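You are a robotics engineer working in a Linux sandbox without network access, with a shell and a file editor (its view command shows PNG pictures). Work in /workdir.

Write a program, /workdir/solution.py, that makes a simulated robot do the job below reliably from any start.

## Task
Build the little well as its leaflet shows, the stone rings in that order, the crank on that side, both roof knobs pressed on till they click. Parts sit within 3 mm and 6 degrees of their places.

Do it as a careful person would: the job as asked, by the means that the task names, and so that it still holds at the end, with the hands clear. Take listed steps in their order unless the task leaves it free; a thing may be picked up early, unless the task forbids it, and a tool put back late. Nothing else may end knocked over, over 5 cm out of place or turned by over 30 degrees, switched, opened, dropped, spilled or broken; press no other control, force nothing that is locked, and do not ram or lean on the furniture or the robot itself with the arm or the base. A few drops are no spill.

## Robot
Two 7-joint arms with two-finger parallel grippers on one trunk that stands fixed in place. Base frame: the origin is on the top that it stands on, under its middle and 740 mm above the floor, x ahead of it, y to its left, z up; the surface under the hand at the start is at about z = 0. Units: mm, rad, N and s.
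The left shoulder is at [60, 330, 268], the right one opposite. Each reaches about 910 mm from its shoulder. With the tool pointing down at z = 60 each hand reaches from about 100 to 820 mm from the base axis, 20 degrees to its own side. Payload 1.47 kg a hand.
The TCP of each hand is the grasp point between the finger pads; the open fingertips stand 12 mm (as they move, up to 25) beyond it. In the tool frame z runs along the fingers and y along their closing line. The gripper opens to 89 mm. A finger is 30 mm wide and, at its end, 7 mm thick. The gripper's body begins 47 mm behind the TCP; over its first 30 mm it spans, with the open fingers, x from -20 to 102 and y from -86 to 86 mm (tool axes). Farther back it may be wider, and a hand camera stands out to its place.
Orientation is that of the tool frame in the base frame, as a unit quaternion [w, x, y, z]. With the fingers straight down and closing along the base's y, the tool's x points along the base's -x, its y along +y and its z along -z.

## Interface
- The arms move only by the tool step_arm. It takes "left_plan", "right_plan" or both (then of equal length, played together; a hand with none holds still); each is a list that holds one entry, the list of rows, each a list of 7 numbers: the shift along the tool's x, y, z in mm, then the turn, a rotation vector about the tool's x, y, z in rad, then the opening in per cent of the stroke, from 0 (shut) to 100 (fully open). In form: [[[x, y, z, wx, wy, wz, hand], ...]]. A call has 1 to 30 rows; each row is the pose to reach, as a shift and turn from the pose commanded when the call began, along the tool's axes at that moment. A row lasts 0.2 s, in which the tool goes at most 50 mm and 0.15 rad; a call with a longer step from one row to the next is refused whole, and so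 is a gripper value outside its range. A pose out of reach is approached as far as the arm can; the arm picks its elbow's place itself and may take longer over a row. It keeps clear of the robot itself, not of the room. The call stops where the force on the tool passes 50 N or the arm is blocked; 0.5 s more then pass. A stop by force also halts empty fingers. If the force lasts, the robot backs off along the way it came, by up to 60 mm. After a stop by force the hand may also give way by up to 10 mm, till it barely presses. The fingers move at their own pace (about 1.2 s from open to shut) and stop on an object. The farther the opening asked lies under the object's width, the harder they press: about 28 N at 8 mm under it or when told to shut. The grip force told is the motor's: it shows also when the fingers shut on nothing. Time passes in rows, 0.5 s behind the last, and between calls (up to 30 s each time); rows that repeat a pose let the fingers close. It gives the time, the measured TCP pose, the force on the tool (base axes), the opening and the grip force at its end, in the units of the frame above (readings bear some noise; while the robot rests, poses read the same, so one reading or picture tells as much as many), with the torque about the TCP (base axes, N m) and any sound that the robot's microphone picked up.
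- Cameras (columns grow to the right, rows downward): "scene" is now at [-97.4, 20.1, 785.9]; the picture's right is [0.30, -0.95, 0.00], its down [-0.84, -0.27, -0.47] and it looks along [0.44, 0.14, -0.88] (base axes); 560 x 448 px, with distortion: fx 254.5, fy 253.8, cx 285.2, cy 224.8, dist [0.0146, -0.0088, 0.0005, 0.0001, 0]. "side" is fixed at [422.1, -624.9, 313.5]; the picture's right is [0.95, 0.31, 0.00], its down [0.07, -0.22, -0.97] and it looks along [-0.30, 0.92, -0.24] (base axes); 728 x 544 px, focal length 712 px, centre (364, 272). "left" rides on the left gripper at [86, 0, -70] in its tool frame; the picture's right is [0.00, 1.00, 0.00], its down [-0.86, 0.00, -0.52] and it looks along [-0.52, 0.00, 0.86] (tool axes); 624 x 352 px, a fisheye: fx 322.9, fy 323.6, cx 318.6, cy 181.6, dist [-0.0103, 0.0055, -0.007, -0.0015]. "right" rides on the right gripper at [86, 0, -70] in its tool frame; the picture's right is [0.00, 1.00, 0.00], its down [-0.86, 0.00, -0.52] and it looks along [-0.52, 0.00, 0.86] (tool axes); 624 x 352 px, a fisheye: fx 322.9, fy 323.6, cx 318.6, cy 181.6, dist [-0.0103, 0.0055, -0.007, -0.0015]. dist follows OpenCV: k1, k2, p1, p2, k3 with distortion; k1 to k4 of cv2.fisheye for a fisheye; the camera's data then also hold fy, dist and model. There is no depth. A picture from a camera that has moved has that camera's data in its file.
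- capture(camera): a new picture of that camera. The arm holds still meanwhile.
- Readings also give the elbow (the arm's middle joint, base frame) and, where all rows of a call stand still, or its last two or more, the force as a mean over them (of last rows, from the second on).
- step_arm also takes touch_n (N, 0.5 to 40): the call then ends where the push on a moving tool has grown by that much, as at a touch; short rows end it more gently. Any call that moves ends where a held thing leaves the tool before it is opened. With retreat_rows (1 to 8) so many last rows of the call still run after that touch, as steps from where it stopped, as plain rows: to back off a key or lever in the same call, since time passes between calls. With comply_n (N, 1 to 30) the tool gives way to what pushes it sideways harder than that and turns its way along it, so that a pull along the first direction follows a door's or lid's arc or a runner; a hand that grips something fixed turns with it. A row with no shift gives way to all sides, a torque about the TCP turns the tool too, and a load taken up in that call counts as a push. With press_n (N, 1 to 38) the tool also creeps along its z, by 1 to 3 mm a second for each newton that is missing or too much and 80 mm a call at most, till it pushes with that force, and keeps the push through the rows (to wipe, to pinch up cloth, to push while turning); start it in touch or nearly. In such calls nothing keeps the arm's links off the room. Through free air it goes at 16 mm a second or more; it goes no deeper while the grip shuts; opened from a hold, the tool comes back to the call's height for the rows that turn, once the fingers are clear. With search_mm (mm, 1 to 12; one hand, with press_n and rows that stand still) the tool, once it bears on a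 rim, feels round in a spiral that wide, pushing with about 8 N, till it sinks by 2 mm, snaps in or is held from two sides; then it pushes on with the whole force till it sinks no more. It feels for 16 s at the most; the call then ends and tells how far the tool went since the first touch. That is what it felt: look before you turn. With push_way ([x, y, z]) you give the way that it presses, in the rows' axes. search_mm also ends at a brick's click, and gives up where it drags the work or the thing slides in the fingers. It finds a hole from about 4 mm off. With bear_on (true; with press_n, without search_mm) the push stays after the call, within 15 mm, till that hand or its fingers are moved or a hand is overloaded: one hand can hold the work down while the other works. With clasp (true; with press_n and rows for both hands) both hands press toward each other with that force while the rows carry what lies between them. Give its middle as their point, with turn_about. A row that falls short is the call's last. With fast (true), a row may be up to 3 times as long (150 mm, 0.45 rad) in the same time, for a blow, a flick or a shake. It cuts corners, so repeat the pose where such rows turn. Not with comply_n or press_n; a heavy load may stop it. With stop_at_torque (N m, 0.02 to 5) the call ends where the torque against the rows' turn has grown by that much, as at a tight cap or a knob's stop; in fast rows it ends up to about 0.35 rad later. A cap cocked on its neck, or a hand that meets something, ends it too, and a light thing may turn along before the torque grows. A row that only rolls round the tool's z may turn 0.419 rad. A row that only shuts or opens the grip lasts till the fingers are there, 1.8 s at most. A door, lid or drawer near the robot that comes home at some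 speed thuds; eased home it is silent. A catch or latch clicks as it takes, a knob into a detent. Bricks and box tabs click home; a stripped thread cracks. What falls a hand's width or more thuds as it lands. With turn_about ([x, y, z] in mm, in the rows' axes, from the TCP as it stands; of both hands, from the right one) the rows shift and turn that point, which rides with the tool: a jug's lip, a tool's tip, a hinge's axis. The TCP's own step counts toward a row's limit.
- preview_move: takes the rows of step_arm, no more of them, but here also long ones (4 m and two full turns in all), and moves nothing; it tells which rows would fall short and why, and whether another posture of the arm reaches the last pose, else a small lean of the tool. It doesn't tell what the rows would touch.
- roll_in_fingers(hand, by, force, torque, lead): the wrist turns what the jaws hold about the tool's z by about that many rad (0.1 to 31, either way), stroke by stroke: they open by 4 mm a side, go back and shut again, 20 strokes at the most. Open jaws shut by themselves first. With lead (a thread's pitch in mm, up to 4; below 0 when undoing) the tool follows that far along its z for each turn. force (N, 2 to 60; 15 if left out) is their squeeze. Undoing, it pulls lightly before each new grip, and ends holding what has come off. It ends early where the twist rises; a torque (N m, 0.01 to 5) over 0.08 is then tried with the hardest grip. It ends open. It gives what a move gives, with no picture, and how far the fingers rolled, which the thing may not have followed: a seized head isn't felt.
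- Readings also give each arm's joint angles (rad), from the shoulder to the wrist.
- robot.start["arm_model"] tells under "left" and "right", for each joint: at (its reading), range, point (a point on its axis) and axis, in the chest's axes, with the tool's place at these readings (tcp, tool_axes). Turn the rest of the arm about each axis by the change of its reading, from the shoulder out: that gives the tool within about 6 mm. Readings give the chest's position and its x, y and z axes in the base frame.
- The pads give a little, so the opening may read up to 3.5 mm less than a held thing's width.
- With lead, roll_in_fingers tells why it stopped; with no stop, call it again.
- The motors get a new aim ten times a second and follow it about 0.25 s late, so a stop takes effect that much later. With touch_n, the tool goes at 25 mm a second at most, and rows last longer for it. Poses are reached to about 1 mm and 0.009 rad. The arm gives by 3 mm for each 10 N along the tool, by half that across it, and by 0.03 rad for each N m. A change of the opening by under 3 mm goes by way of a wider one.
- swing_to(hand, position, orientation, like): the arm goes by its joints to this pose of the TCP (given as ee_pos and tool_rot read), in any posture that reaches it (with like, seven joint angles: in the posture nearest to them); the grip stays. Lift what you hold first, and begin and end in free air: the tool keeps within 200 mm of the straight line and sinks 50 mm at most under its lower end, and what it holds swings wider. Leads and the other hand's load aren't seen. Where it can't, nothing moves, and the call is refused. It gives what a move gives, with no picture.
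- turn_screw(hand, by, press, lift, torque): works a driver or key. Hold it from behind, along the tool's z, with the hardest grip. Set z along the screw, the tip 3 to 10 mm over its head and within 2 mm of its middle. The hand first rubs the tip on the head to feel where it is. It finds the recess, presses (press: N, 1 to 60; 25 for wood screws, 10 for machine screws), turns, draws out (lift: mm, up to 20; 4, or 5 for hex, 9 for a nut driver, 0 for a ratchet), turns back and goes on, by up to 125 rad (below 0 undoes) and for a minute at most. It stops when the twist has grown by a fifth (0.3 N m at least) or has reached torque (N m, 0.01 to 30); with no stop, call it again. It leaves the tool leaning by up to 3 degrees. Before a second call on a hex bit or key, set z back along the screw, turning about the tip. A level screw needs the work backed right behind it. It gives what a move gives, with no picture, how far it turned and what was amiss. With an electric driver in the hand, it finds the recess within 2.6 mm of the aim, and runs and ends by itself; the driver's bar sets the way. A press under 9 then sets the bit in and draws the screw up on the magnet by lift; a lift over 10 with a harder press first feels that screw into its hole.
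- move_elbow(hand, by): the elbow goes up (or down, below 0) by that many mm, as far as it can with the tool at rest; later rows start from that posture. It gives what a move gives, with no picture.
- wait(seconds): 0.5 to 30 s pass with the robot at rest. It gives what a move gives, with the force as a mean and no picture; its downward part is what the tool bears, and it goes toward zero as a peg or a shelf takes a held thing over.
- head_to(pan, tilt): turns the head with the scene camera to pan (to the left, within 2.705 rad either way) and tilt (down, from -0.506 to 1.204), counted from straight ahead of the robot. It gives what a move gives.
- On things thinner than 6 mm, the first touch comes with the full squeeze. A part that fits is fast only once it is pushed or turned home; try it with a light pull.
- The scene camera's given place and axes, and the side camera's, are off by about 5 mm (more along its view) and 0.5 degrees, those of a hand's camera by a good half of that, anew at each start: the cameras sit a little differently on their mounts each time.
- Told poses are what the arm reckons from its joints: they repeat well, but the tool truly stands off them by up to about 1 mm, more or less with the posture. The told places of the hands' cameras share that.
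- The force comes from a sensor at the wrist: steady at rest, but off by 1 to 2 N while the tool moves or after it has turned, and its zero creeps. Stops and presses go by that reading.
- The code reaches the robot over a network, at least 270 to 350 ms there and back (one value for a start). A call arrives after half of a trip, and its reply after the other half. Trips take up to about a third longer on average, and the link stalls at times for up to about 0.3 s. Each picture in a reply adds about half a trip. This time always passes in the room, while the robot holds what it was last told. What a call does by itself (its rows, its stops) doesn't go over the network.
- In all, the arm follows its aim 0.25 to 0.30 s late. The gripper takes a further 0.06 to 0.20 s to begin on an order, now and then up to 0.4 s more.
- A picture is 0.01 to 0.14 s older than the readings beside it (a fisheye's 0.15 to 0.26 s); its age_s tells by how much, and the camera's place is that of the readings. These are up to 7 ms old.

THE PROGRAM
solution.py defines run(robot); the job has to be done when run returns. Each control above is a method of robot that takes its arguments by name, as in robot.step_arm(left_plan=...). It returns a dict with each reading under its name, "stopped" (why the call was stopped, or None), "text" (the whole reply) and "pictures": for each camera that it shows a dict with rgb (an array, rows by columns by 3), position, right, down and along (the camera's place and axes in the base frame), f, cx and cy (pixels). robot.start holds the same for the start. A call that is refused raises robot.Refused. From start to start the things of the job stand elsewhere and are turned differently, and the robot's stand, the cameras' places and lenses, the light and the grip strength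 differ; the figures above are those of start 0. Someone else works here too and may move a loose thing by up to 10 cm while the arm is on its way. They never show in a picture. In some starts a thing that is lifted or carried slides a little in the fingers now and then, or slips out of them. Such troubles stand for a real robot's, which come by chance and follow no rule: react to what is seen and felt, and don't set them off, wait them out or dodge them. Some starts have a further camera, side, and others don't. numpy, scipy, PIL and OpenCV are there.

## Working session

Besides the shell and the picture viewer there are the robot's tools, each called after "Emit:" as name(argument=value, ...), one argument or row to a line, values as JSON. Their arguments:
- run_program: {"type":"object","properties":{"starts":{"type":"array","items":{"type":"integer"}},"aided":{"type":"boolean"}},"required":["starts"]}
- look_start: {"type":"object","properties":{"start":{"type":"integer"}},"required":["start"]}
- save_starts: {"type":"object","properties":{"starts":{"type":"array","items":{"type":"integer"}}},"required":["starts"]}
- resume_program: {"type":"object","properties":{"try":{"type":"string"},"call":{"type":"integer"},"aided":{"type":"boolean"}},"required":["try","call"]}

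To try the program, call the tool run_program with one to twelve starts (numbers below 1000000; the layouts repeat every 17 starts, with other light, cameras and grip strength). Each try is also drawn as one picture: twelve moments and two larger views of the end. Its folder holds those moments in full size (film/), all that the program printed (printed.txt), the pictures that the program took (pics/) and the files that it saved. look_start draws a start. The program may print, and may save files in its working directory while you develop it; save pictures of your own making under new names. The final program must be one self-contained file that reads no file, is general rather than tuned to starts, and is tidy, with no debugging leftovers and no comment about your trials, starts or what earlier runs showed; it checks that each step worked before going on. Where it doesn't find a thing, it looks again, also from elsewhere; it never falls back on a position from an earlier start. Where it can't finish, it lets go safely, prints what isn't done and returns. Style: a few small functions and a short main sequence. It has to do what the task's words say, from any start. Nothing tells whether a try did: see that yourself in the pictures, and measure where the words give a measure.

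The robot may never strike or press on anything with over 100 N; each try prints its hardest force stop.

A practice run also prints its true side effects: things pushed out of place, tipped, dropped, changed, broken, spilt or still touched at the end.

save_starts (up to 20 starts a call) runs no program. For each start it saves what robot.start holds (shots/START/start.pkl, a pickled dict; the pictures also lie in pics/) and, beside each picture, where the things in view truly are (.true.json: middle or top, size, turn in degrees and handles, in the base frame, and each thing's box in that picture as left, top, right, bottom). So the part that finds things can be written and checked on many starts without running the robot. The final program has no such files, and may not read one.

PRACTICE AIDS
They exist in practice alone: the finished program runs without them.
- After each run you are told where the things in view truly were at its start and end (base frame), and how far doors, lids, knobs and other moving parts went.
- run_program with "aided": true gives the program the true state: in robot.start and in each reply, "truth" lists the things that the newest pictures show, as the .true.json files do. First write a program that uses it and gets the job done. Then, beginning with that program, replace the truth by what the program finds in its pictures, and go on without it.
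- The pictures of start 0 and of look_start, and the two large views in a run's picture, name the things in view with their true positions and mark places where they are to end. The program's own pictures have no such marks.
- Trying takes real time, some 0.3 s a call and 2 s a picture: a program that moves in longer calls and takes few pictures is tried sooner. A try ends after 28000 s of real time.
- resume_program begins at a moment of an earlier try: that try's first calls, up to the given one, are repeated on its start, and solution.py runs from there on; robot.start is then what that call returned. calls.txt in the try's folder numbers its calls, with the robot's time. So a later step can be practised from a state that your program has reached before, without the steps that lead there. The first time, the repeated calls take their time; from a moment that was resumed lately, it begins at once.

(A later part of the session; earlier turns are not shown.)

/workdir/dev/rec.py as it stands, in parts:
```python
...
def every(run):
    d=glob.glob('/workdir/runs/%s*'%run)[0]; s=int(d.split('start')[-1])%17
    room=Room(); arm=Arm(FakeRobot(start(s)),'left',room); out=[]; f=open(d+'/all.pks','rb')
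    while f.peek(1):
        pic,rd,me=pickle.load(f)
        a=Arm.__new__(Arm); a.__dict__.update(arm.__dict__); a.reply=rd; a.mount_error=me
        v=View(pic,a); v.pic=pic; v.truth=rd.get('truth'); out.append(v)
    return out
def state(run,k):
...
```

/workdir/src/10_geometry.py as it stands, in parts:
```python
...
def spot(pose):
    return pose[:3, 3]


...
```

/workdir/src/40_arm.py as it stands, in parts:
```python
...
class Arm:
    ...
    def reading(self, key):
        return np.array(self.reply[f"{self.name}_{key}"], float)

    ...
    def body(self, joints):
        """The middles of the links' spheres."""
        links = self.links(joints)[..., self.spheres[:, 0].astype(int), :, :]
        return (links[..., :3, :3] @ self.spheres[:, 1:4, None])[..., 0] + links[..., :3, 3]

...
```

```bash
cd /workdir; cat build.sh resume.sh lg.sh dev/log.py dev/rec.py dev/ed.py dev/dry.py dev/dryall.sh dev/data.py; ls runs
```

```text
#!/bin/bash
cd /workdir; python3 - "$@" <<'P'
import glob,sys
parts=[open(f).read().strip('\n') for f in sorted(glob.glob('src/*.py'))]+[open(f).read() for f in sys.argv[1:]]
open('solution.py','w').write('\n\n\n'.join(parts)+'\n')
P
python3 -c "import solution"
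#!/bin/bash
# ./resume.sh RUN STEP : builds solution.py to go on from that step; prints the call number
cd /workdir; python3 - "$@" <<'P'
import glob,sys,base64,pickle
f=glob.glob('runs/%s*/state%s.pkl'%tuple(sys.argv[1:3]))[0]; b=open(f,'rb').read()
open('dev/state.py','w').write('STATE = pickle.loads(base64.b64decode(%r))\n'%base64.b64encode(b))
c=pickle.loads(b)['calls']; print(f,'call',c, [l for l in open(f.rsplit('/',1)[0]+'/calls.txt') if l.startswith('%d '%c)])
P
./build.sh dev/log.py dev/state.py
#!/bin/bash
grep -v "STOP step_arm stopped in row .* (left hand): the force on the tool changed" /workdir/runs/$1*/log.txt | cut -c1-${2:-220}
import pickle, time, base64
np.set_printoptions(precision=2, suppress=True, linewidth=250)
LOG = open('log.txt', 'w') if __name__ != 'solution' else None
RECORD = []
RECFILE = open('record.pks', 'wb') if LOG else None
CALLS = [0]
STATE = None
def log(*a):
    print(*[('%.2f' % x if isinstance(x, float) else x) for x in a], file=LOG, flush=True)
_init = View.__init__
def _look(self):
    reply = self.robot.capture(camera=self.name); picture = reply['pictures'][self.name]; CALLS[0] += 1
    view = View(picture, self)
    view.raw = (picture, {k: x for k, x in self.reply.items() if k not in ('pictures', 'truth')} | {'truth': reply.get('truth')}, self.mount_error)
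    try:
        truth = reply.get('truth') or []
        truth = truth['things'] if isinstance(truth, dict) else truth
        for t in truth if self.part else ():
            pose = self.pose @ self.held
            mine = moved(pose, {'post': (0, -6, 78.5), 'windlass': (11.7, 6, 6), 'beam': (0, 0, 5), 'roof': (0, 0, 18.5), 'knob': (0, 0, 9), 'pail': (0, 0, 16.5)}.get(self.part.name, (0, 0, 6)))
            if self.part.name.split()[-1] == t['name'].split()[-1] and norm(np.array(t['centre']) - mine) < 11.5:
                log('    truth-mine in tool', (np.array(t['centre']) - mine) @ self.pose[:3, :3], 'yaw', t['yaw'] - heading(pose) if self.part.kind.period else '', 'tilt', t['tilt'])
    except Exception as e:
        log('truth?', repr(e))
    ALL.append(view.raw); pickle.dump(ALL.pop(), ALLFILE); ALLFILE.flush()
    return view
Arm.look = _look
ALL = []; ALLFILE = open('all.pks', 'wb') if LOG else None
def DEV(tag, arm, *a):
    if tag == 'step':
        room, steps = a; k = 12 - len(steps)
        log('== STEP', k, steps[0][0], 'clock', arm.reply['clock'], 'cpu', time.process_time(), 'call', CALLS[0])
        pickle.dump(dict(k=k, calls=CALLS[0], start={x: y for x, y in START[0].items() if x not in ('pictures', 'truth')} | {'pictures': {n: {x: y for x, y in p.items() if x != 'rgb'} for n, p in START[0]['pictures'].items()}},
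                         mount=arm.mount_error, aim=arm.aim, grip=arm.grip, wall=room.wall, clutter=room.clutter, idle=[tuple(s) for s in room.idle_arm], vacant=room.vacant, steps=[(n, tuple(p)) for n, p in steps],
                         poses=[t.pose for t in (room.base, room.leaflet, room.block)], parts=[(t.name, t.pose, t in room.base.riders, t in room.block.riders) for t in room.parts]), open(f'state{k}.pkl', 'wb'))
        return
    if tag == 'gripped':
        a = (a[0], arm.look(), a[0].pose)
    RECORD.append((tag, a[0].name, a[1].raw, a[2:]))
    pickle.dump(RECORD.pop(), RECFILE); RECFILE.flush()
START = []
_ainit = Arm.__init__
def _anew(self, robot, name, room):
    now = robot.start
    if STATE: robot.start = STATE['start']
    START.append(robot.start)
    _ainit(self, robot, name, room)
    robot.start = self.reply = now
Arm.__init__ = _anew
def RESUME(arm, room):
    if not STATE: return []
    s = STATE; CALLS[0] = s['calls']
    arm.mount_error, arm.aim, arm.grip = s['mount'], s['aim'], s['grip']
    room.wall, room.wall_strength, room.clutter, room.idle_arm = s['wall'], 9, s['clutter'], [Solid(*x) for x in s['idle']]
    room.base.pose, room.leaflet.pose, room.block.pose = s['poses']
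    room.parts = [Thing(n, p) for n, p, *_ in s['parts']]; room.vacant = s['vacant']
    room.base.riders, room.block.riders = ([t for t, x in zip(room.parts, s['parts']) if x[k]] for k in (2, 3))
    arm.step([arm.aim])
    return [(n, Place(*p)) for n, p in s['steps']]
_call = Arm.call
def _logged(self, control, aim, **arguments):
    CALLS[0] += 1
    try:
        return _call(self, control, aim, **arguments)
    finally:
        for line in self.reply['text'].split('\n'):
            if any(w in line for w in ('leant', 'click', 'thud', 'sound', 'heard')): log('  TEXT', line[:200])
        stop = self.reply['stopped']
        if stop and 'changed by as much as was asked' not in stop: log('  STOP', control, stop[:160], 'opening', self.opening)
Arm.call = _logged
import sys; sys.path.insert(0,'/workdir/dev')
from data import *
def items(d):
    if os.path.exists(d+'/record.pkl'): return pickle.load(open(d+'/record.pkl','rb'))
    f=open(d+'/record.pks','rb'); out=[]
    while f.peek(1): out.append(pickle.load(f))
    return out
def record(run,only=None):
    d=glob.glob('/workdir/runs/%s*'%run)[0]; s=int(d.split('start')[-1])%17
    arm=Arm(FakeRobot(start(s)),'left',None); out=[]
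    for tag,name,(pic,rd,me),extra in items(d):
        if only and name not in only: continue
        a=Arm.__new__(Arm); a.__dict__.update(arm.__dict__); a.reply=rd; a.mount_error=me
        v=View(pic,a); v.tag,v.name,v.extra,v.pic=tag,name,extra,pic; out.append(v)
    return out
def zoom(v,centre,half=(80,60),sc=4,solids=(),screens=(),cols=((0,0,255),(0,255,0),(255,0,0))):
    im=bright(v.pic['rgb'][...,::-1].copy()) if hasattr(v,'pic') else bgr(v)
    im=cv2.resize(im,None,fx=sc,fy=sc,interpolation=cv2.INTER_CUBIC)
    for S_,c in zip(solids,cols): draw(im,v,S_,c,sc,screens)
    u,w=(v.project(np.array(centre,float))*sc).astype(int); hx,hy=half[0]*sc,half[1]*sc
    im=cv2.copyMakeBorder(im,hy*3,hy*3,hx*3,hx*3,cv2.BORDER_CONSTANT)
    return im[w+2*hy:w+4*hy,u+2*hx:u+4*hx][::-1,::-1].copy()
def tile(ims,cols=3,f='/workdir/dev/m.png'):
    h=max(i.shape[0] for i in ims); w=max(i.shape[1] for i in ims); rows=(len(ims)+cols-1)//cols
    out=np.zeros((rows*h,cols*w,3),np.uint8)
    for k,i in enumerate(ims): out[k//cols*h:k//cols*h+i.shape[0],k%cols*w:k%cols*w+i.shape[1]]=i
    cv2.imwrite(f,out)
def every(run):
    d=glob.glob('/workdir/runs/%s*'%run)[0]; s=int(d.split('start')[-1])%17
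    room=Room(); arm=Arm(FakeRobot(start(s)),'left',room); out=[]; f=open(d+'/all.pks','rb')
    while f.peek(1):
        pic,rd,me=pickle.load(f)
        a=Arm.__new__(Arm); a.__dict__.update(arm.__dict__); a.reply=rd; a.mount_error=me
        v=View(pic,a); v.pic=pic; v.truth=rd.get('truth'); out.append(v)
    return out
def state(run,k):
    d=glob.glob('/workdir/runs/%s*'%run)[0]; s=pickle.load(open(d+'/state%d.pkl'%k,'rb'))
    room=Room(); arm=Arm(FakeRobot(s['start']),'left',room)
    arm.mount_error, arm.aim, arm.grip = s['mount'], s['aim'], s['grip']
    room.wall, room.wall_strength, room.clutter, room.idle_arm = s['wall'], 9, s['clutter'], [Solid(*x) for x in s['idle']]
    room.base.pose, room.leaflet.pose, room.block.pose = s['poses']
    room.parts = [Thing(n, p) for n, p, *_ in s['parts']]; room.vacant = s['vacant']
    room.base.riders, room.block.riders = ([t for t, x in zip(room.parts, s['parts']) if x[k]] for k in (2, 3))
    return arm,room,[(n, Place(*p)) for n, p in s['steps']]
def sub(f,a,b):
    f='/workdir/src/'+f if '/' not in f else f
    s=open(f).read(); assert s.count(a)==1,(f,a,s.count(a)); open(f,'w').write(s.replace(a,b))
def between(f,a,b,new):
    f='/workdir/src/'+f if '/' not in f else f
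    s=open(f).read(); i=s.index(a); j=s.index(b,i) if b else len(s); open(f,'w').write(s[:i]+new+s[j:])
# planning only: kinematic fake robot, perfect perception
from data import *
import time,sys,copy
def quat(P): return np.roll(Rotation.from_matrix(P[:3,:3]).as_quat(),1).tolist()
class Dry:
    class Refused(Exception): pass
    def __init__(s,st):
        s.start=st; s.r={k:v for k,v in st.items() if k not in('pictures','arm_model')}; s.r['text']=''; s.r['stopped']=None; s.arms={}; s.width=0; s.calls=0; s.minwall=1e3; s.minself=1e3; s.trace=[]
    def set(s,h,j):
        a=s.arms[h]; P=a.tools(j); s.r=dict(s.r); s.r.update({h+'_joint angles':j.tolist(),h+'_ee_pos':spot(P).tolist(),h+'_tool_rot':quat(P)})
    def swing_to(s,hand,position,orientation,like): s.calls+=1; s.set(hand,np.array(like)); s.minself=min(s.minself,s.arms[hand].link_room(np.array([like]),s.arms[hand].room.fixed())[0]); s.trace.append(('swing',np.array(like))); return s.r
    def preview_move(s,**k): return {'text':'every row is in reach'}
    def step_arm(s,left_plan,**o):
        s.calls+=1; a=s.arms['left']; j=np.array(s.r['left_joint angles']); P=a.aim
        for row in left_plan[0]:
            goal=P@twist([*row[:3],*np.degrees(row[3:6])]); j,miss=a.converge(j[None],goal[None],6); j=j[0]
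            lr=a.link_room(j[None],a.room.fixed())[0]; s.minself=min(s.minself,lr)
            if miss[0]>2 or (j<a.limits[:,0]).any() or (j>a.limits[:,1]).any(): print('   !! limit',j,miss)
        s.set('left',j); s.r['left_gripper_width']=max(row[6]*.888,s.width if row[6]==0 else 0); return s.r
def setup(s,jitter=None):
    st=start(s); rb=Dry(st); room=Room(); arm=Arm(rb,'left',room); right=Arm(rb,'right',room); rb.arms=dict(left=arm,right=right)
    room.wall=13+arm.leftmost(); park(right,room); T=runtruth(s)
    room.base.pose=T['base'][0]; room.wall=spot(room.base.pose)[1]+340; room.leaflet.pose=T['leaflet'][0]; room.block.pose=T['block'][0]; room.clutter=55
    room.block.riders=[Thing('post',P) for P in T['post']]; room.parts=list(room.block.riders)+[Thing(k,P) for k in T if k not in('post','block','base','leaflet') for P in T[k]]
    return rb,arm,room
if __name__=='__main__':
  S.log=lambda *a:None; S.DEV=lambda *a:None
  class NoView: screens=[]
  Arm.look=lambda s:NoView(); S.look_again=lambda *a:True; S.measure_hold=lambda *a:None; S.measure_base=lambda *a:None
  S.fit=lambda shape,pose,*a,**k:Fit(pose,1.0,1.0); S.read_rings=lambda *a:['grey ring','cream ring','grey ring','red ring']; S.read_crank=lambda *a:0
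  def insert(arm,room,place,goal,nudge):
    home=room.base.pose@goal@inv(arm.held); come_down(arm,home,5); h=untwist(inv(DOWN)@home); print('put lean %.0f'%np.degrees(np.arccos(-home[2,2])),end=' '); return 0
  S.insert=insert
  for s in map(int,sys.argv[1:]):
    rb,arm,room=setup(s); t=time.process_time(); print('== layout',s)
    for name,place in read_steps(arm,room):
        rb.width=KINDS[name].pinch.width; rb.minself=1e3; n=len(rb.trace); t1=time.process_time(); print('  ',name,end=' ')
        try: fit_part(arm,room,name,place)
        except Trouble as e: print('FAILED',e); break
        print('swings',len(rb.trace)-n,'room %.0f'%rb.minself,'cpu %.1f'%(time.process_time()-t1),flush=True)
cd /workdir/dev; export OMP_NUM_THREADS=1 OPENBLAS_NUM_THREADS=1; (python3 dry.py 0 2 4 6 8 10 12 14 16 > o1.txt 2>&1 &  python3 dry.py 1 3 5 7 9 11 13 15 > o2.txt 2>&1; wait); cat o1.txt o2.txt | awk '/layout|FAIL|Trying|limit|Error|File/ || ($(NF-2)<22) || ($(NF-4)>5) || ($NF>9)' | uniq
import sys,glob,pickle,numpy as np,cv2
sys.path.insert(0,'/workdir'); sys.path.insert(0,'/workdir/dev')
import solution as S
from solution import *
from plan import truth,BASE
from ortho import stack
from sheet import bright
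np.set_printoptions(precision=2,suppress=True,linewidth=200)
class FakeRobot:
    class Refused(Exception): pass
    def __init__(s,start): s.start=start
def start(s): return pickle.load(open(f'/workdir/shots/{s}/start.pkl','rb'))
def raw(s): return pickle.load(open(sorted(glob.glob(f'/workdir/runs/00[789]_start{s}/data.pkl'))[-1],'rb'))
def views(s,room=None):
    arm=Arm(FakeRobot(start(s)),'left',room); out=[]
    for tag,pic,rd in raw(s):
        arm.reply=rd; v=View(pic,arm); v.tag=tag; out.append(v)
    return arm,out
def bgr(v): return bright(np.clip(v.rgb,0,255).astype(np.uint8)[...,::-1].copy())
def draw(im,v,solids,col=(0,0,255),sc=1,screens=()):
    eye=spot(v.camera); p,_=outline(solids,eye,1.0); ok=~hidden(solids,p,eye)&v.sees(p,screens)
    for x,y in (v.project(p[ok])+0.5)*sc-0.5:
        im[int(round(y)),int(round(x))]=col
    return im
import re,os
def runtruth(s):
    T={}
    for t in truth(s):
        c=np.array(t['centre'],float); P=shift(c[0],c[1])@turn(z=t['yaw']); n=t['name']
        k={'grey stone ring':'grey ring','cream stone ring':'cream ring','red stone ring':'red ring','toy pail':'pail','well post':'post','windlass':'windlass','tie beam':'beam','well roof':'roof','roof knob':'knob','well leaflet':'leaflet'}.get(n)
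        if k=='post': P=P@shift(0,6,5)
        if k=='windlass': P=P@shift(-11.7,-6,0)
        if k: T.setdefault(k,[]).append(P)
    a,b=T['post']; T['block']=[shift(*((spot(a)+spot(b))/2)[:2])@turn(z=heading(a))]
    T['base']=[shift(*BASE[s])@turn(z=-90)]
    if 'leaflet' not in T: T['leaflet']=[{1:shift(633,605)@turn(z=-90),11:shift(638,188)@turn(z=-89)}[s]]
    T['leaflet']=[T['leaflet'][0]@shift(0,-98,0)]
    return T
def calviews(s,room=None):
    arm,V=views(s,room); f=f'/workdir/dev/cache_cal{s}.pkl'
    if not os.path.exists(f):
        p=calibrate(arm,KINDS['base'].shape,shift(*BASE[s])@turn(z=-90),[v for v in V if v.tag=='base']); pickle.dump((p,arm.mount_error),open(f,'wb'))
    p,arm.mount_error=pickle.load(open(f,'rb'))
    return arm,V,p
002_start0
003_start8
004_start16
005_start1
006_start16
007_start0
007_start16
008_start1
008_start2
008_start3
008_start4
008_start5
008_start6
008_start7
008_start8
009_start10
009_start11
009_start12
009_start13
009_start14
009_start15
009_start9
010_start9
011_start9
012_start9
013_start9
014_start9
015_start9
016_start9
017_start9
018_start26
019_start17
019_start18
019_start19
021_start1
022_start34
022_start35
022_start37
022_start38
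022_start39
022_start40
022_start41
022_start42
022_start44
022_start45
022_start48
022_start49
```

```bash
cd /workdir; ./lg.sh 022_start40 200 | tail -60; ls runs/022_start40; tail -30 runs/022_start40/printed.txt
```

```text
base 0.52 0.66 [-0.65  0.35 -0.05  0.17]
  post 0.50 0.43 [43.78 13.33]
  post 0.00 0.00 [-54.49  21.59]
insert [0. 0.] short 3.71 of 7 foot [ 0.22 -1.39]
base 0.55 0.58 [-0.26 -0.16 -0.13 -0.03]
  post 0.59 0.30 [45.99 14.34]
  post 0.00 0.00 [-54.49  21.59]
check 0.28 1.98 [ 4.61  5.46  4.02 -0.66  0.7   0.  ]
TROUBLE the knob doesn't sit right 666.40 [250.1 105.  220.1]
look knob 0.05 [ 3.55  1.58 -0.  ] other 0.00 None
find knob 0 0.00 None
find knob 1 0.00 None
hunch knob 2 0.14 [237.98 315.14   0.     0.     0.     0.  ]
find knob 2 0.12 [234.69 317.64   0.     0.     0.     0.  ]
find knob 3 0.00 None
find knob 4 0.00 None
find knob 5 0.00 None
find knob 6 0.00 None
find knob 7 0.00 None
find knob 8 0.00 None
hunch knob 9 0.24 [97.34 56.11  0.    0.    0.    0.  ]
find knob 9 0.00 None
find knob 10 0.29 [444.7  54.6   0.    0.    0.    0. ]
look knob 0.00 [2.63 0.41 0.  ] other 0.00 None
find knob 0 0.00 None
find knob 1 0.00 None
find knob 2 0.00 None
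hunch knob 3 0.13 [239.36 314.25   0.     0.     0.     0.  ]
find knob 3 0.11 [232.64 339.55   0.     0.     0.     0.  ]
find knob 4 0.00 None
find knob 5 0.00 None
find knob 6 0.00 None
find knob 7 0.00 None
find knob 8 0.34 [ 15.63 181.06   0.     0.     0.     0.  ]
look knob 0.00 [-2.71  0.71  0.  ] other 0.00 None
find knob 0 0.12 [185.87 301.17   0.     0.     0.     0.  ]
find knob 1 0.00 None
find knob 2 0.00 None
find knob 3 0.00 None
find knob 4 0.00 None
hunch knob 5 0.13 [235.52 314.84   0.     0.     0.     0.  ]
find knob 5 0.13 [241.43 317.97   0.     0.     0.     0.  ]
find knob 6 0.00 None
find knob 7 0.00 None
find knob 8 0.19 [235.76 336.49   0.     0.     0.     0.  ]
find knob 9 0.34 [443.21  46.57   0.     0.     0.     0.  ]
look knob 0.00 [-2.56 -0.39  0.  ] other 0.00 None
find knob 0 0.00 None
find knob 1 0.00 None
find knob 2 0.00 None
find knob 3 0.00 None
find knob 4 0.00 None
find knob 5 0.11 [233.26 315.32   0.     0.     0.     0.  ]
find knob 6 0.29 [238.07 336.13   0.     0.     0.     0.  ]
TROUBLE the knob didn't stay put 877.10 [169.7 106.6 194.7]
TROUBLE found no clear way 881.20 [169.6 106.1 200.5]
TROUBLE found no clear way 885.50 [169.5 106.4 207.1]
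TROUBLE found no clear way 889.90 [169.5 106.1 212.4]
FAILED gave up on the knob
END 893.20 155.95
all.pks
calls.txt
film
film.png
log.txt
pics
printed.txt
record.pks
solution.py
state0.pkl
state1.pkl
state10.pkl
state11.pkl
state2.pkl
state3.pkl
state4.pkl
state5.pkl
state6.pkl
state7.pkl
state8.pkl
state9.pkl
Trying anew: the cream ring isn't between the fingers
Trying anew: the knob doesn't sit right
Trying anew: the knob didn't stay put
Trying anew: found no clear way
Trying anew: found no clear way
Trying anew: found no clear way
Not done: gave up on the knob; left to fit: knob
```

```bash
cd /workdir; ./lg.sh 022_start49 200 | head -130 | tail -105
```

```text
check 0.56 1.25 [ 0.1  -0.23 -0.42 -0.45 -1.33  0.  ]
== STEP 1 cream ring clock 141.50 cpu 59.64 call 49
look cream ring 0.57 [ 0.33 -0.66  0.  ] other 0.57 0.74
between 0.56 1.00 [0.09 0.12 0.01] hold [  -0.   -0. -135.]
shut 54.00
    truth-mine in tool [-0.2   0.27  0.06] yaw  tilt 0
hold firm 0.54 [ 0.21  1.41 -0.02] slid 0.58 [-0.69  1.24 -0.67] 
base 0.61 0.45 [-0.1   0.04  0.12 -0.15]
insert [0. 0.] short -0.48 of 34 foot [-0.06  0.14]
base 0.47 1.44 [0.28 0.13 0.05 0.3 ]
check 0.52 1.09 [ 0.26  0.77 -0.06 -1.44 -0.37  0.  ]
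== STEP 2 grey ring clock 181.10 cpu 64.03 call 73
look grey ring 0.47 [ 0.09 -2.04  0.  ] other 0.47 2.05
between 0.40 1.00 [-0.44  0.34 -0.  ] hold [ 0.  0. 15.]
shut 52.40
    truth-mine in tool [-1.34  0.8  -0.03] yaw  tilt 0
hold firm 0.53 [-0.14  0.78 -0.8 ] slid 0.54 [-0.84  0.81 -1.4 ] 
base 0.62 0.59 [-0.21  0.15 -0.05 -0.04]
insert [0. 0.] short 0.21 of 22 foot [-0.03 -0.16]
base 0.62 1.63 [-0.12 -0.22 -0.08 -0.  ]
check 0.56 0.90 [-0.2  -0.43 -0.05 -0.31 -0.81  0.  ]
== STEP 3 red ring clock 223.40 cpu 68.62 call 99
look red ring 0.42 [ 0.43 -1.98  0.  ] other 0.42 2.03
between 0.52 1.00 [ 0.02 -0.55  0.  ] hold [ -16.74   -9.66 -119.08]
shut 55.90
    truth-mine in tool [-0.54  0.43  0.55] yaw  tilt 0
hold firm 0.42 [0.17 1.13 0.02] slid 0.48 [-1.15  1.87 -0.64] 
base 0.57 0.61 [ 0.49 -0.79 -0.45 -0.15]
insert [0. 0.] short 1.04 of 10 foot [ 0.74 -0.24]
base 0.49 1.19 [-0.22  0.9   0.62  0.24]
check 0.40 2.00 [-0.61 -0.03 -0.1   0.29  0.42  0.  ]
== STEP 4 pail clock 265.20 cpu 73.15 call 125
look pail 0.35 [  1.26  -1.92 -11.88] other 0.34 3.49
between 0.48 1.00 [-0.27  1.   -0.45] hold [ 10.89  -2.31 155.76]
shut 18.60
    truth-mine in tool [0.81 0.44 0.05] yaw -3.76 tilt 1
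hold firm 0.50 [ 0.54  1.32 -1.81] slid 0.50 [-0.11  0.8  -1.74] 
base 0.76 0.39 [ 0.32 -0.19  0.05 -0.27]
insert [0. 0.] short 0.72 of 6 foot [ 0.63 -0.13]
base 0.56 0.68 [-0.81 -0.15 -0.01  0.19]
check 0.41 1.70 [-0.04  1.31 -1.49 -0.97 -0.14 -3.06]
== STEP 5 post clock 307.10 cpu 76.58 call 151
look post 0.40 [-0.24  0.33 -0.42] other 0.44 0.70
between 0.36 0.81 [ 0.23 -0.78  0.23] hold [-0.    0.   -8.09]
shut 12.20
    truth-mine in tool [-5.02  6.92  0.89] yaw -89.66 tilt 0
hold firm 0.37 [ 0.91  0.3  -0.14] slid 0.35 [ 0.31 -7.18  2.1 ] 
base 0.63 0.63 [ 0.09  0.4   0.02 -0.03]
insert [0. 0.] short 0.41 of 18 foot [ 0.57 -0.19]
base 0.59 1.17 [ 0.04  0.   -0.01 -0.06]
check 0.39 1.78 [-0.37  0.45 -0.3   0.   -0.24  1.02]
== STEP 6 post clock 360.30 cpu 81.68 call 177
look post 0.30 [0.31 1.03 1.04] other 0.30 1.56
between 0.44 0.80 [-0.63  0.65  2.29] hold [ -0.    -0.   -99.13]
shut 12.20
    truth-mine in tool [-11.27   0.95  -0.33] yaw 180.57 tilt 0
hold firm 0.39 [0.35 0.1  0.14] slid 0.41 [0.24 0.29 0.16] 
base 0.62 0.57 [-0.39 -0.63  0.14  0.04]
insert [0. 0.] short -0.52 of 18 foot [ 0.06 -0.09]
  TEXT the left forearm leant on something, up to 30 N
  STOP step_arm stopped in row 3 (left hand): the arm was blocked (forearm on something outside); the commanded pose is now the measured one opening 25.80
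TROUBLE a move was stopped: stopped in row 3 (left hand): the arm was blocked (forearm on something outside); the commanded pose is now the measured one 396.60 [305.4 321.9 203.5]
  TEXT the left forearm leant on something, up to 9 N
  TEXT the left forearm leant on something, up to 22 N
  TEXT the left forearm leant on something, up to 21 N
  TEXT the left forearm leant on something, up to 19 N
look post 0.33 [ 0.93  0.62 -0.05] other 0.17 62.99
between 0.52 0.62 [-1.77 -0.12 -0.24] hold [  0.11  -0.31 -89.59]
shut 12.20
hold firm 0.50 [-1.25  1.36  0.5 ] slid 0.41 [-1.02  5.38  0.93] 
base 0.62 0.44 [0.44 0.54 0.04 0.12]
insert [0. 0.] short -0.28 of 18 foot [ 1. -0.]
base 0.46 0.79 [-0.11 -0.12 -0.38 -0.17]
  post 0.43 0.89 [51.06 16.65]
check 0.40 1.76 [-0.6   0.91 -0.5   0.1  -0.02 -0.46]
== STEP 7 windlass clock 436.20 cpu 87.54 call 225
look windlass 0.45 [-0.18  0.14  0.1 ] other 0.45 0.29
between 0.41 1.00 [ 0.08 -0.3   0.01] hold [ -0.    0.  -61.3]
shut 15.20
    truth-mine in tool [-0.68  0.24 -0.69] yaw 0.40 tilt 76
    truth-mine in tool [-0.58  0.54 -0.29] yaw 0.40 tilt 76
hold firm 0.51 [-0.85  1.23 -0.31] slid 0.54 [-1.22  0.91 -0.61] 
hold firm 0.54 [0.15 0.1  0.15] slid 0.58 [-0.24  1.08 -0.16] 
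base 0.49 0.97 [ 0.11  0.3  -0.17  0.04]
  post 0.46 1.75 [51.11 21.35]
  post 0.37 1.76 [-52.58  20.56]
insert [0. 0.] short -4.11 of 9 foot [0.34 0.14]
    truth-mine in tool [-0.04 -1.11  0.2 ] yaw 0.17 tilt 75
    truth-mine in tool [ 0.13 -0.68  0.22] yaw 0.17 tilt 75
hold firm 0.43 [0.35 0.32 0.67] slid 0.44 [-0.15  1.28 -0.07] 
insert [0. 0.] short -3.57 of 9 foot [0.1  0.05]
    truth-mine in tool [-0.15 -1.36 -0.29] yaw 0.35 tilt 75
    truth-mine in tool [ 0.15 -1.65  0.21] yaw 0.35 tilt 75
hold firm 0.45 [-0.15 -0.42  0.12] slid 0.46 [-0.12  0.68 -0.54] 
insert [0.9 0. ] short -3.91 of 9 foot [-0.02 -0.19]
    truth-mine in tool [-0.32 -0.5  -0.64] yaw 0.34 tilt 76
    truth-mine in tool [-0.89 -0.76 -0.02] yaw 0.18 tilt 76
hold firm 0.44 [ 0.13 -0.05 -0.51] slid 0.45 [-0.16  0.64 -0.8 ] 
insert [-0.9  0. ] short -4.24 of 9 foot [0.51 0.49]
    truth-mine in tool [-0.81  0.   -0.93] yaw 0.43 tilt 76
    truth-mine in tool [-0.2  -0.47 -0.33] yaw 0.35 tilt 76
hold firm 0.44 [-0.02  0.17 -0.12] slid 0.43 [-0.74  1.03 -0.5 ] 
insert [0.  0.9] short -3.97 of 9 foot [-0.14 -0.47]
    truth-mine in tool [-0.68 -0.54 -0.67] yaw 0.38 tilt 76
    truth-mine in tool [-0.78 -0.43 -0.67] yaw 0.30 tilt 76
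```

```bash
cd /workdir; ./lg.sh 022_start40 200 | grep -n "STEP" ; ./lg.sh 022_start40 200 | sed -n '/STEP 8/,/doesn.t sit right/p'; for s in 35 38 41 42 44 45 48; do echo "#### $s"; ./lg.sh 022_start$s 200 | sed -n '/STEP 10/,$p' | grep -v "truth-mine\|^look\|^between\|^shut"; done
```

```text
15:== STEP 0 grey ring clock 83.40 cpu 49.58 call 25
25:== STEP 1 cream ring clock 130.70 cpu 57.93 call 49
41:== STEP 2 grey ring clock 197.30 cpu 68.22 call 87
51:== STEP 3 red ring clock 239.70 cpu 72.94 call 112
61:== STEP 4 pail clock 280.30 cpu 77.11 call 136
71:== STEP 5 post clock 323.10 cpu 80.15 call 160
85:== STEP 6 post clock 377.10 cpu 85.44 call 192
96:== STEP 7 windlass clock 420.20 cpu 89.13 call 218
112:== STEP 8 beam clock 471.20 cpu 93.55 call 249
128:== STEP 9 roof clock 518.70 cpu 97.44 call 280
144:== STEP 10 knob clock 567.50 cpu 103.09 call 311
161:== STEP 11 knob clock 617.90 cpu 110.01 call 340
== STEP 8 beam clock 471.20 cpu 93.55 call 249
look beam 0.72 [-0.12  0.03 -0.23] other 0.72 0.30
between 0.72 1.00 [0.01 0.02 0.05] hold [ 0.    0.   72.86]
shut 16.00
    truth-mine in tool [ 1.54  0.06 -0.09] yaw -179.92 tilt 0
    truth-mine in tool [ 1.54  0.36 -0.59] yaw -180.00 tilt 0
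hold firm 0.69 [ 0.25  1.04 -0.42] slid 0.71 [ 0.21  0.24 -0.54] 
hold firm 0.63 [-0.03  0.12  0.16] slid 0.64 [ 0.12 -0.51  0.42] 
base 0.56 0.93 [-0.    0.31  0.13  0.03]
  post 0.68 0.81 [53.26 12.06]
  post 0.52 1.58 [-51.97  13.12]
insert [0. 0.] short -1.00 of 45 foot [ 0.27 -0.2 ]
base 0.52 0.88 [ 0.03  0.07 -0.16  0.02]
  post 0.69 0.47 [52.16 12.79]
  post 0.53 1.13 [-52.28  13.37]
check 0.67 1.39 [ 0.3   3.92  0.23 -3.38  0.13 -0.06]
== STEP 9 roof clock 518.70 cpu 97.44 call 280
look roof 0.57 [-0.16  0.89  0.05] other 0.57 0.96
between 0.63 0.81 [-0.32 -0.21 -0.06] hold [ 0.    0.   95.92]
shut 14.00
    truth-mine in tool [ 1.45 -0.35  0.64] yaw -179.92 tilt 0
    truth-mine in tool [0.45 0.55 0.13] yaw -179.92 tilt 0
hold firm 0.65 [ 0.33  0.43 -0.01] slid 0.65 [ 0.32  0.2  -0.01] 
hold firm 0.62 [-0.4   1.    0.09] slid 0.62 [-0.38 -0.41  0.09] 
base 0.45 0.46 [ 0.33 -0.04 -0.   -0.22]
  post 0.73 0.48 [50.58 13.99]
  post 0.61 0.64 [-52.53  13.03]
insert [0. 0.] short 0.08 of 35 foot [ 0.47 -0.52]
base 0.55 0.71 [-0.14 -0.25 -0.09  0.14]
  post 0.17 0.11 [46.86  7.73]
  post 0.23 0.14 [-54.77  15.17]
check 0.54 1.69 [-0.85 -1.   -0.31 -0.11  0.49  0.25]
== STEP 10 knob clock 567.50 cpu 103.09 call 311
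look knob 0.50 [ 0.9 -2.1  0. ] other 0.50 2.30
between 0.60 1.00 [-0.12 -0.5  -0.01] hold [  0.   0. 120.]
shut 14.30
    truth-mine in tool [ 0.64 -0.09 -0.68] yaw  tilt 1
    truth-mine in tool [ 1.37 -0.03 -0.49] yaw  tilt 1
hold firm 0.65 [ 0.11  1.2  -0.12] slid 0.64 [-0.41  0.59 -0.66] 
hold firm 0.62 [0.91 0.54 0.  ] slid 0.62 [0.62 0.38 0.16] 
base 0.50 0.55 [-0.26 -0.66 -0.18 -0.43]
  post 0.12 0.09 [47.88 17.14]
  post 0.45 0.51 [-51.43  20.64]
  TEXT heard: snap
insert [0. 0.] short -0.02 of 7 foot [ 0.37 -0.33]
base 0.55 0.54 [ 0.79 -0.12 -0.24  0.38]
  post 0.16 0.11 [50.77 15.09]
  post 0.52 0.41 [-54.49  21.59]
check 0.55 1.68 [-0.39  1.29  0.46 -0.04  0.66  0.  ]
== STEP 11 knob clock 617.90 cpu 110.01 call 340
look knob 0.53 [-1.21 -1.78  0.  ] other 0.53 2.16
between 0.54 1.00 [-0.77  0.66 -0.01] hold [  -9.42   -3.9  -134.73]
shut 14.30
    truth-mine in tool [-2.01  0.02 -0.45] yaw  tilt 0
    truth-mine in tool [-1.74  0.25 -1.3 ] yaw  tilt 0
hold firm 0.65 [-1.57  1.18 -0.01] slid 0.66 [-0.84 -0.96 -0.61] 
hold firm 0.67 [-0.89  0.05  0.07] slid 0.68 [-1.08  0.17  0.93] 
base 0.52 0.66 [-0.65  0.35 -0.05  0.17]
  post 0.50 0.43 [43.78 13.33]
  post 0.00 0.00 [-54.49  21.59]
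insert [0. 0.] short 3.71 of 7 foot [ 0.22 -1.39]
base 0.55 0.58 [-0.26 -0.16 -0.13 -0.03]
  post 0.59 0.30 [45.99 14.34]
  post 0.00 0.00 [-54.49  21.59]
check 0.28 1.98 [ 4.61  5.46  4.02 -0.66  0.7   0.  ]
TROUBLE the knob doesn't sit right 666.40 [250.1 105.  220.1]
#### 35
== STEP 10 knob clock 573.00 cpu 103.11 call 303
hold firm 0.50 [-0.37 -0.81 -0.22] slid 0.52 [-1.35  1.2  -1.69] 
hold firm 0.55 [ 0.31  0.12 -0.14] slid 0.58 [-0.49  1.01 -1.09] 
base 0.45 0.85 [ 0.82  0.05 -0.09 -0.03]
  post 0.00 0.00 [52.49 19.33]
  post 0.43 0.89 [-54.38  19.05]
  TEXT heard: snap
insert [0. 0.] short 0.44 of 7 foot [0.17 1.05]
base 0.44 0.83 [ 0.13 -0.18 -0.08 -0.15]
  post 0.00 0.00 [52.49 19.33]
  post 0.44 0.70 [-54.92  18.9 ]
check 0.45 2.00 [-0.01  2.03  0.95 -1.11 -0.87  0.  ]
== STEP 11 knob clock 629.00 cpu 111.60 call 334
hold firm 0.54 [-0.65 -0.4  -0.28] slid 0.56 [-1.39  0.85 -1.79] 
hold firm 0.54 [-0.68 -0.05 -0.2 ] slid 0.55 [-0.92  0.31 -1.73] 
base 0.57 0.31 [-0.79  0.17  0.02  0.47]
  post 0.25 0.12 [50.45 21.78]
  post 0.00 0.00 [-54.92  18.9 ]
  TEXT heard: snap
insert [0. 0.] short 0.73 of 7 foot [0.27 0.91]
base 0.56 0.35 [-0.08 -0.2  -0.1  -0.05]
  post 0.00 0.00 [52.49 19.33]
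  post 0.00 0.00 [-54.92  18.9 ]
check 0.48 2.00 [ 0.4   0.08  0.95 -0.07  0.24  0.  ]
END 678.00 115.74
#### 38
== STEP 10 knob clock 643.30 cpu 108.03 call 339
hold firm 0.56 [-1.28  0.18 -0.34] slid 0.58 [-1.53  0.29 -2.23] 
hold firm 0.53 [ 0.35  0.26 -0.19] slid 0.54 [-0.26  0.75 -0.77] 
base 0.49 0.37 [ 0.36 -0.29  0.09 -0.27]
  post 0.00 0.00 [51.97 20.17]
  post 0.35 0.13 [-51.43  18.71]
  TEXT heard: snap
insert [0. 0.] short 0.44 of 7 foot [0.71 0.02]
base 0.53 0.33 [ 0.15 -0.51  0.1   0.02]
  post 0.00 0.00 [51.97 20.17]
  post 0.00 0.00 [-51.43  18.71]
check 0.49 1.51 [ 0.66  0.63  0.12 -0.64 -0.69  0.  ]
== STEP 11 knob clock 697.30 cpu 116.22 call 368
hold firm 0.51 [-1.31 -0.38 -0.22] slid 0.52 [-1.57  0.25 -1.29] 
hold firm 0.55 [-1.13  0.7  -0.03] slid 0.56 [-0.64 -0.59 -0.73] 
base 0.41 0.79 [-0.06  1.27  0.17  0.36]
  post 0.51 0.69 [51.83 20.2 ]
  post 0.00 0.00 [-51.43  18.71]
  TEXT heard: snap
insert [0. 0.] short -1.34 of 7 foot [ 0.68 -0.28]
base 0.43 0.71 [-0.2  -0.15 -0.03  0.11]
  post 0.49 0.58 [51.62 20.16]
  post 0.00 0.00 [-51.43  18.71]
check 0.57 1.49 [ 0.65  0.18  0.3  -0.22  0.13  0.  ]
END 749.60 120.17
#### 41
== STEP 10 knob clock 547.90 cpu 100.86 call 314
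hold firm 0.51 [ 0.75 -0.73 -0.29] slid 0.55 [-0.17  1.18 -1.79] 
hold firm 0.49 [ 0.13  0.61 -0.27] slid 0.54 [-0.86  1.21 -1.48] 
base 0.39 0.57 [-0.88 -0.73 -0.06 -0.64]
  post 0.59 0.12 [51.48 22.06]
  post 0.36 0.35 [-50.43  21.6 ]
  TEXT heard: snap
insert [0. 0.] short 0.84 of 7 foot [ 1.12 -0.09]
base 0.39 0.59 [-0.84  2.65  0.08  0.49]
  post 0.46 0.15 [52.32 19.23]
  post 0.32 0.29 [-55.07  25.7 ]
check 0.50 1.25 [-0.54  1.89 -0.23  0.47  0.12 -0.  ]
== STEP 11 knob clock 598.20 cpu 109.02 call 344
hold firm 0.39 [-0.77 -1.95 -0.24] slid 0.40 [-2.02  1.45 -2.03] 
hold firm 0.49 [-0.8   0.57 -0.25] slid 0.52 [-1.19  0.48 -2.3 ] 
base 0.44 0.76 [ 1.69 -1.54  0.22  0.25]
  post 0.46 0.66 [49.24 20.71]
  post 0.29 0.04 [-51.56  23.32]
  TEXT heard: snap
insert [0. 0.] short 0.34 of 7 foot [ 0.65 -0.61]
base 0.44 0.79 [ 0.24 -0.06  0.06 -0.24]
  post 0.46 0.52 [49.37 20.9 ]
  post 0.00 0.00 [-50.43  21.6 ]
check 0.60 1.63 [ 0.62  0.99  0.4  -0.01 -0.79  0.  ]
END 646.30 113.41
#### 42
== STEP 10 knob clock 584.80 cpu 99.05 call 321
hold firm 0.44 [-0.6  -1.23 -0.19] slid 0.45 [-1.26  0.72 -1.02] 
hold firm 0.52 [-0.23  0.36 -0.06] slid 0.52 [-0.17 -0.05 -0.64] 
base 0.38 0.87 [-0.11 -0.04 -0.08 -0.16]
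  post 0.00 0.00 [51.29 19.24]
  post 0.41 0.81 [-52.46  20.19]
  TEXT heard: snap
insert [0. 0.] short -0.04 of 7 foot [ 0.42 -0.29]
base 0.40 0.82 [ 1.65  0.01 -0.34  0.32]
  post 0.00 0.00 [51.29 19.24]
  post 0.41 0.78 [-54.95  21.07]
check 0.43 1.49 [ 1.73  0.65  0.18  0.61 -0.99  0.  ]
== STEP 11 knob clock 637.30 cpu 107.52 call 351
TROUBLE the knob isn't between the fingers 650.30 [349.8  71.1  29.4]
hold firm 0.61 [-0.74  1.09 -0.12] slid 0.60 [-1.11  0.38 -0.59] 
hold firm 0.53 [ 0.71  0.2  -0.18] slid 0.56 [-0.49  1.44 -0.64] 
base 0.44 0.77 [ 0.25  0.16  0.32 -0.06]
  post 0.50 0.72 [50.3  19.85]
  post 0.00 0.00 [-54.95  21.07]
  TEXT heard: snap
insert [0. 0.] short 0.81 of 7 foot [ 0.54 -0.27]
base 0.48 0.74 [-1.79  0.18  0.03  0.14]
  post 0.52 0.64 [53.12 19.21]
  post 0.00 0.00 [-54.95  21.07]
check 0.54 2.00 [-0.26 -0.22  1.23 -1.27  1.23 -0.  ]
END 702.40 116.39
#### 44
== STEP 10 knob clock 591.60 cpu 103.58 call 318
hold firm 0.51 [-1.75 -1.17  0.01] slid 0.52 [-1.07 -0.85 -0.61] 
hold firm 0.55 [0.46 0.21 0.13] slid 0.56 [ 0.94 -0.52  0.47] 
base 0.46 0.84 [ 0.99 -0.3  -0.17 -0.08]
  post 0.00 0.00 [51.28 19.43]
  post 0.47 0.84 [-53.7   20.19]
insert [0. 0.] short -2.68 of 7 foot [0.3  0.16]
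  TEXT heard: snap
base 0.47 0.86 [ 0.21  0.1  -0.14  0.03]
  post 0.00 0.00 [51.28 19.43]
  post 0.46 0.76 [-53.63  20.04]
check 0.48 2.00 [ 1.3   0.69  1.12 -0.07 -0.69 -0.  ]
== STEP 11 knob clock 644.30 cpu 112.17 call 349
hold firm 0.57 [-0.47  1.26 -0.14] slid 0.59 [-1.38  1.1  -0.65] 
hold firm 0.51 [ 0.41  0.03 -0.04] slid 0.53 [-0.45  1.02  0.94] 
base 0.54 0.59 [-0.71  0.19 -0.14  0.11]
  post 0.62 0.49 [52.94 21.08]
  post 0.00 0.00 [-53.63  20.04]
  TEXT heard: snap
insert [0. 0.] short 0.84 of 7 foot [ 0.23 -0.93]
base 0.51 0.65 [-0.01  0.05 -0.17  0.02]
  post 0.66 0.35 [50.66 19.65]
  post 0.00 0.00 [-53.63  20.04]
check 0.50 2.00 [-0.05  0.41  1.34  0.35 -0.51 -0.  ]
END 692.90 116.31
#### 45
== STEP 10 knob clock 634.60 cpu 147.36 call 338
hold firm 0.56 [-0.48 -1.43 -0.2 ] slid 0.57 [-0.89  0.46 -1.  ] 
hold firm 0.59 [-0.54  0.18 -0.03] slid 0.59 [-0.31 -0.26 -0.49] 
base 0.41 0.89 [ 0.31 -0.09 -0.2  -0.59]
  post 0.39 0.02 [50.31 22.15]
  post 0.44 0.72 [-54.12  21.22]
  TEXT heard: snap
insert [0. 0.] short 0.06 of 7 foot [ 0.37 -0.42]
base 0.42 0.86 [ 0.53 -0.32 -0.38  0.06]
  post 0.00 0.00 [51.74 20.07]
  post 0.49 0.61 [-54.03  21.31]
check 0.48 2.00 [ 1.42  0.38  1.01 -0.78  0.32 -0.  ]
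== STEP 11 knob clock 688.40 cpu 156.08 call 369
hold firm 0.56 [-0.7  -0.81 -0.22] slid 0.56 [-0.85  0.17 -1.49] 
hold firm 0.62 [-0.19 -0.39 -0.1 ] slid 0.62 [-0.43  0.29 -0.64] 
base 0.64 0.25 [-0.61  0.13 -0.05  0.39]
  post 0.42 0.13 [50.95 20.45]
  post 0.00 0.00 [-54.03  21.31]
  TEXT heard: snap
insert [0. 0.] short 0.95 of 7 foot [-0.03 -0.57]
base 0.64 0.28 [-0.08 -0.19 -0.1   0.14]
  post 0.00 0.00 [50.95 20.45]
  post 0.00 0.00 [-54.03  21.31]
check 0.45 2.00 [ 0.95  0.03  0.99 -0.02 -0.25  0.  ]
END 735.60 160.12
#### 48
== STEP 10 knob clock 607.60 cpu 104.50 call 346
hold firm 0.52 [-0.57 -0.84 -0.26] slid 0.54 [-1.34  0.9  -1.19] 
hold firm 0.59 [-0.28  0.3  -0.19] slid 0.58 [-0.37  0.16 -1.6 ] 
base 0.42 0.88 [-0.15  1.19 -0.16 -0.12]
  post 0.00 0.00 [51.08 20.2 ]
  post 0.46 0.70 [-52.46  18.83]
  TEXT heard: snap
insert [0. 0.] short 0.49 of 7 foot [0.27 0.16]
base 0.46 0.89 [ 0.12 -0.84 -0.14 -0.26]
  post 0.00 0.00 [51.08 20.2 ]
  post 0.51 0.51 [-51.9   18.76]
check 0.58 1.63 [0.2  0.54 0.39 0.5  0.39 0.  ]
== STEP 11 knob clock 659.40 cpu 113.03 call 377
hold firm 0.63 [-0.59  1.07 -0.15] slid 0.63 [-0.97  0.45 -0.8 ] 
hold firm 0.56 [ 0.36  0.45 -0.18] slid 0.57 [ 0.19  0.32 -1.73] 
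base 0.57 0.46 [-0.44  0.88 -0.09  0.43]
  post 0.37 0.23 [51.04 22.06]
  post 0.31 0.12 [-57.02  13.43]
  TEXT heard: snap
insert [0. 0.] short 0.49 of 7 foot [ 0.03 -0.24]
base 0.59 0.43 [ 0.04 -0.28 -0.09 -0.1 ]
  post 0.30 0.25 [52.35 28.9 ]
  post 0.32 0.04 [-51.98  18.71]
check 0.46 2.00 [0.88 0.59 1.05 0.81 0.17 0.  ]
END 705.90 117.07
```

```bash
cd /workdir; for s in 34 35 37 38 39 40 41 42 44 45 48 49; do echo -n "$s: "; ./lg.sh 022_start$s | grep "^wall"; done; sed -n '195,215p' runs/022_start49/calls.txt | cut -c1-250; cat > dev/w1.py <<'P'
from rec import *
V=every('022_start49')
arm,room,steps=state('022_start49',6)
print(room.wall)
for v in V:
    a=v.arm
    if 360<a.reply['clock']<440:
        j=a.joints; b=a.body(j); k=(b[:,1]+a.spheres[:,4]).argmax()
        print('%.1f'%a.reply['clock'],spot(a.pose),j,'maxy %.1f'%(b[k,1]+a.spheres[k,4]),a.spheres[k,0],b[k],a.reading('elbow'))
P
cd dev; python3 w1.py
```

```text
34: wall 491 base [236.45 148.88   0.     0.01   0.01 -90.06] 9
35: wall 939 base [285.33 601.18  -0.     0.04   0.23 -90.06] 6
37: wall 491 base [235.28 149.12   0.01   0.1    0.12 -89.92] 6
38: wall 544 base [285.2  201.25   0.     0.12   0.14 -90.11] 6
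39: wall 536 base [286.52 199.    -0.     0.16   0.14 -89.71] 7
40: wall 491 base [236.75 149.31   0.     0.19   0.24 -90.15] 6
41: wall 487 base [237.08 149.58  -0.01  -0.01   0.11 -90.23] 7
42: wall 539 base [284.77 199.32  -0.     0.16   0.24 -89.88] 6
44: wall 542 base [285.08 198.8    0.01   0.08   0.11 -90.12] 6
45: wall 539 base [285.37 198.74  -0.     0.13   0.11 -89.93] 6
48: wall 585 base [286.07 248.17  -0.01   0.08   0.07 -90.25] 7
49: wall 540 base [285.69 199.71   0.     0.31  -0.11 -90.42] 7
195 391.2 s step_arm
196 393.1 s step_arm
197 394.8 s step_arm
198 395.1 s capture
199 396.6 s step_arm
200 397.6 s step_arm
201 398.7 s step_arm
202 399.8 s step_arm
203 403.0 s swing_to
204 403.3 s capture
205 405.4 s step_arm
206 409.3 s step_arm
207 409.6 s capture
208 411.7 s step_arm
209 412.1 s capture
210 413.9 s step_arm
211 415.1 s swing_to
212 415.4 s capture
213 416.9 s step_arm
214 419.4 s step_arm
215 421.4 s step_arm
540
365.9 [334.6 366.  193.6] [-0.3  -0.67  0.15  2.71  0.11  1.09 -1.66] maxy 422.6 4.0 [ 32.6  374.61 551.61] [-71.9 282.  531.1]
372.6 [333.6 365.3 121.6] [-0.28 -0.53  0.17  2.85  0.12  0.82 -1.63] maxy 432.3 4.0 [ 69.52 384.33 534.37] [-36.9 291.9 546.7]
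374.7 [333.7 365.4 121.9] [-0.28 -0.53  0.17  2.85  0.12  0.82 -1.63] maxy 432.3 4.0 [ 69.27 384.25 534.39] [-36.9 291.9 546.7]
379.6 [305.8 251.1 191.1] [ 0.34 -0.74 -0.02  2.77 -0.02  1.11 -2.82] maxy 503.0 4.0 [-67.36 454.99 519.31] [-89.9 384.2 519.8]
394.8 [305.1 341.5 203.3] [ 0.35 -0.87 -0.34  2.77 -0.28  1.22 -2.92] maxy 533.5 4.0 [-106.44  485.48  475.69] [-114.9  413.1  494.1]
403.0 [305.1 251.5 203.7] [ 0.15 -0.77  0.15  2.74  0.1   1.16 -1.36] maxy 467.9 4.0 [-87.99 419.93 522.98] [-106.   347.9  513.9]
409.3 [305.6 251.2 130.7] [ 0.17 -0.65  0.16  2.9   0.12  0.89 -1.35] maxy 463.4 4.0 [-53.82 415.35 541.42] [-74.8 344.  532.9]
411.7 [305.5 251.3 130.8] [ 0.17 -0.65  0.16  2.9   0.12  0.89 -1.35] maxy 463.5 4.0 [-53.9  415.5  541.34] [-74.8 344.  532.9]
415.1 [305.  251.9 191.3] [ 0.14 -0.76  0.15  2.77  0.11  1.12 -1.37] maxy 466.0 4.0 [-85.75 417.96 524.95] [-104.1  346.1  516.1]
430.2 [216.3 251.  202.3] [ 0.25 -1.2   0.18  2.91  0.16  1.43 -1.28] maxy 501.9 4.0 [-166.37  453.86  436.62] [-188.2  384.   423. ]
434.0 [397.1 249.7 202.5] [ 0.12 -0.39  0.12  2.5   0.04  1.03 -1.37] maxy 452.4 4.0 [ 12.16 404.36 563.17] [ -4.1 331.  559. ]
```

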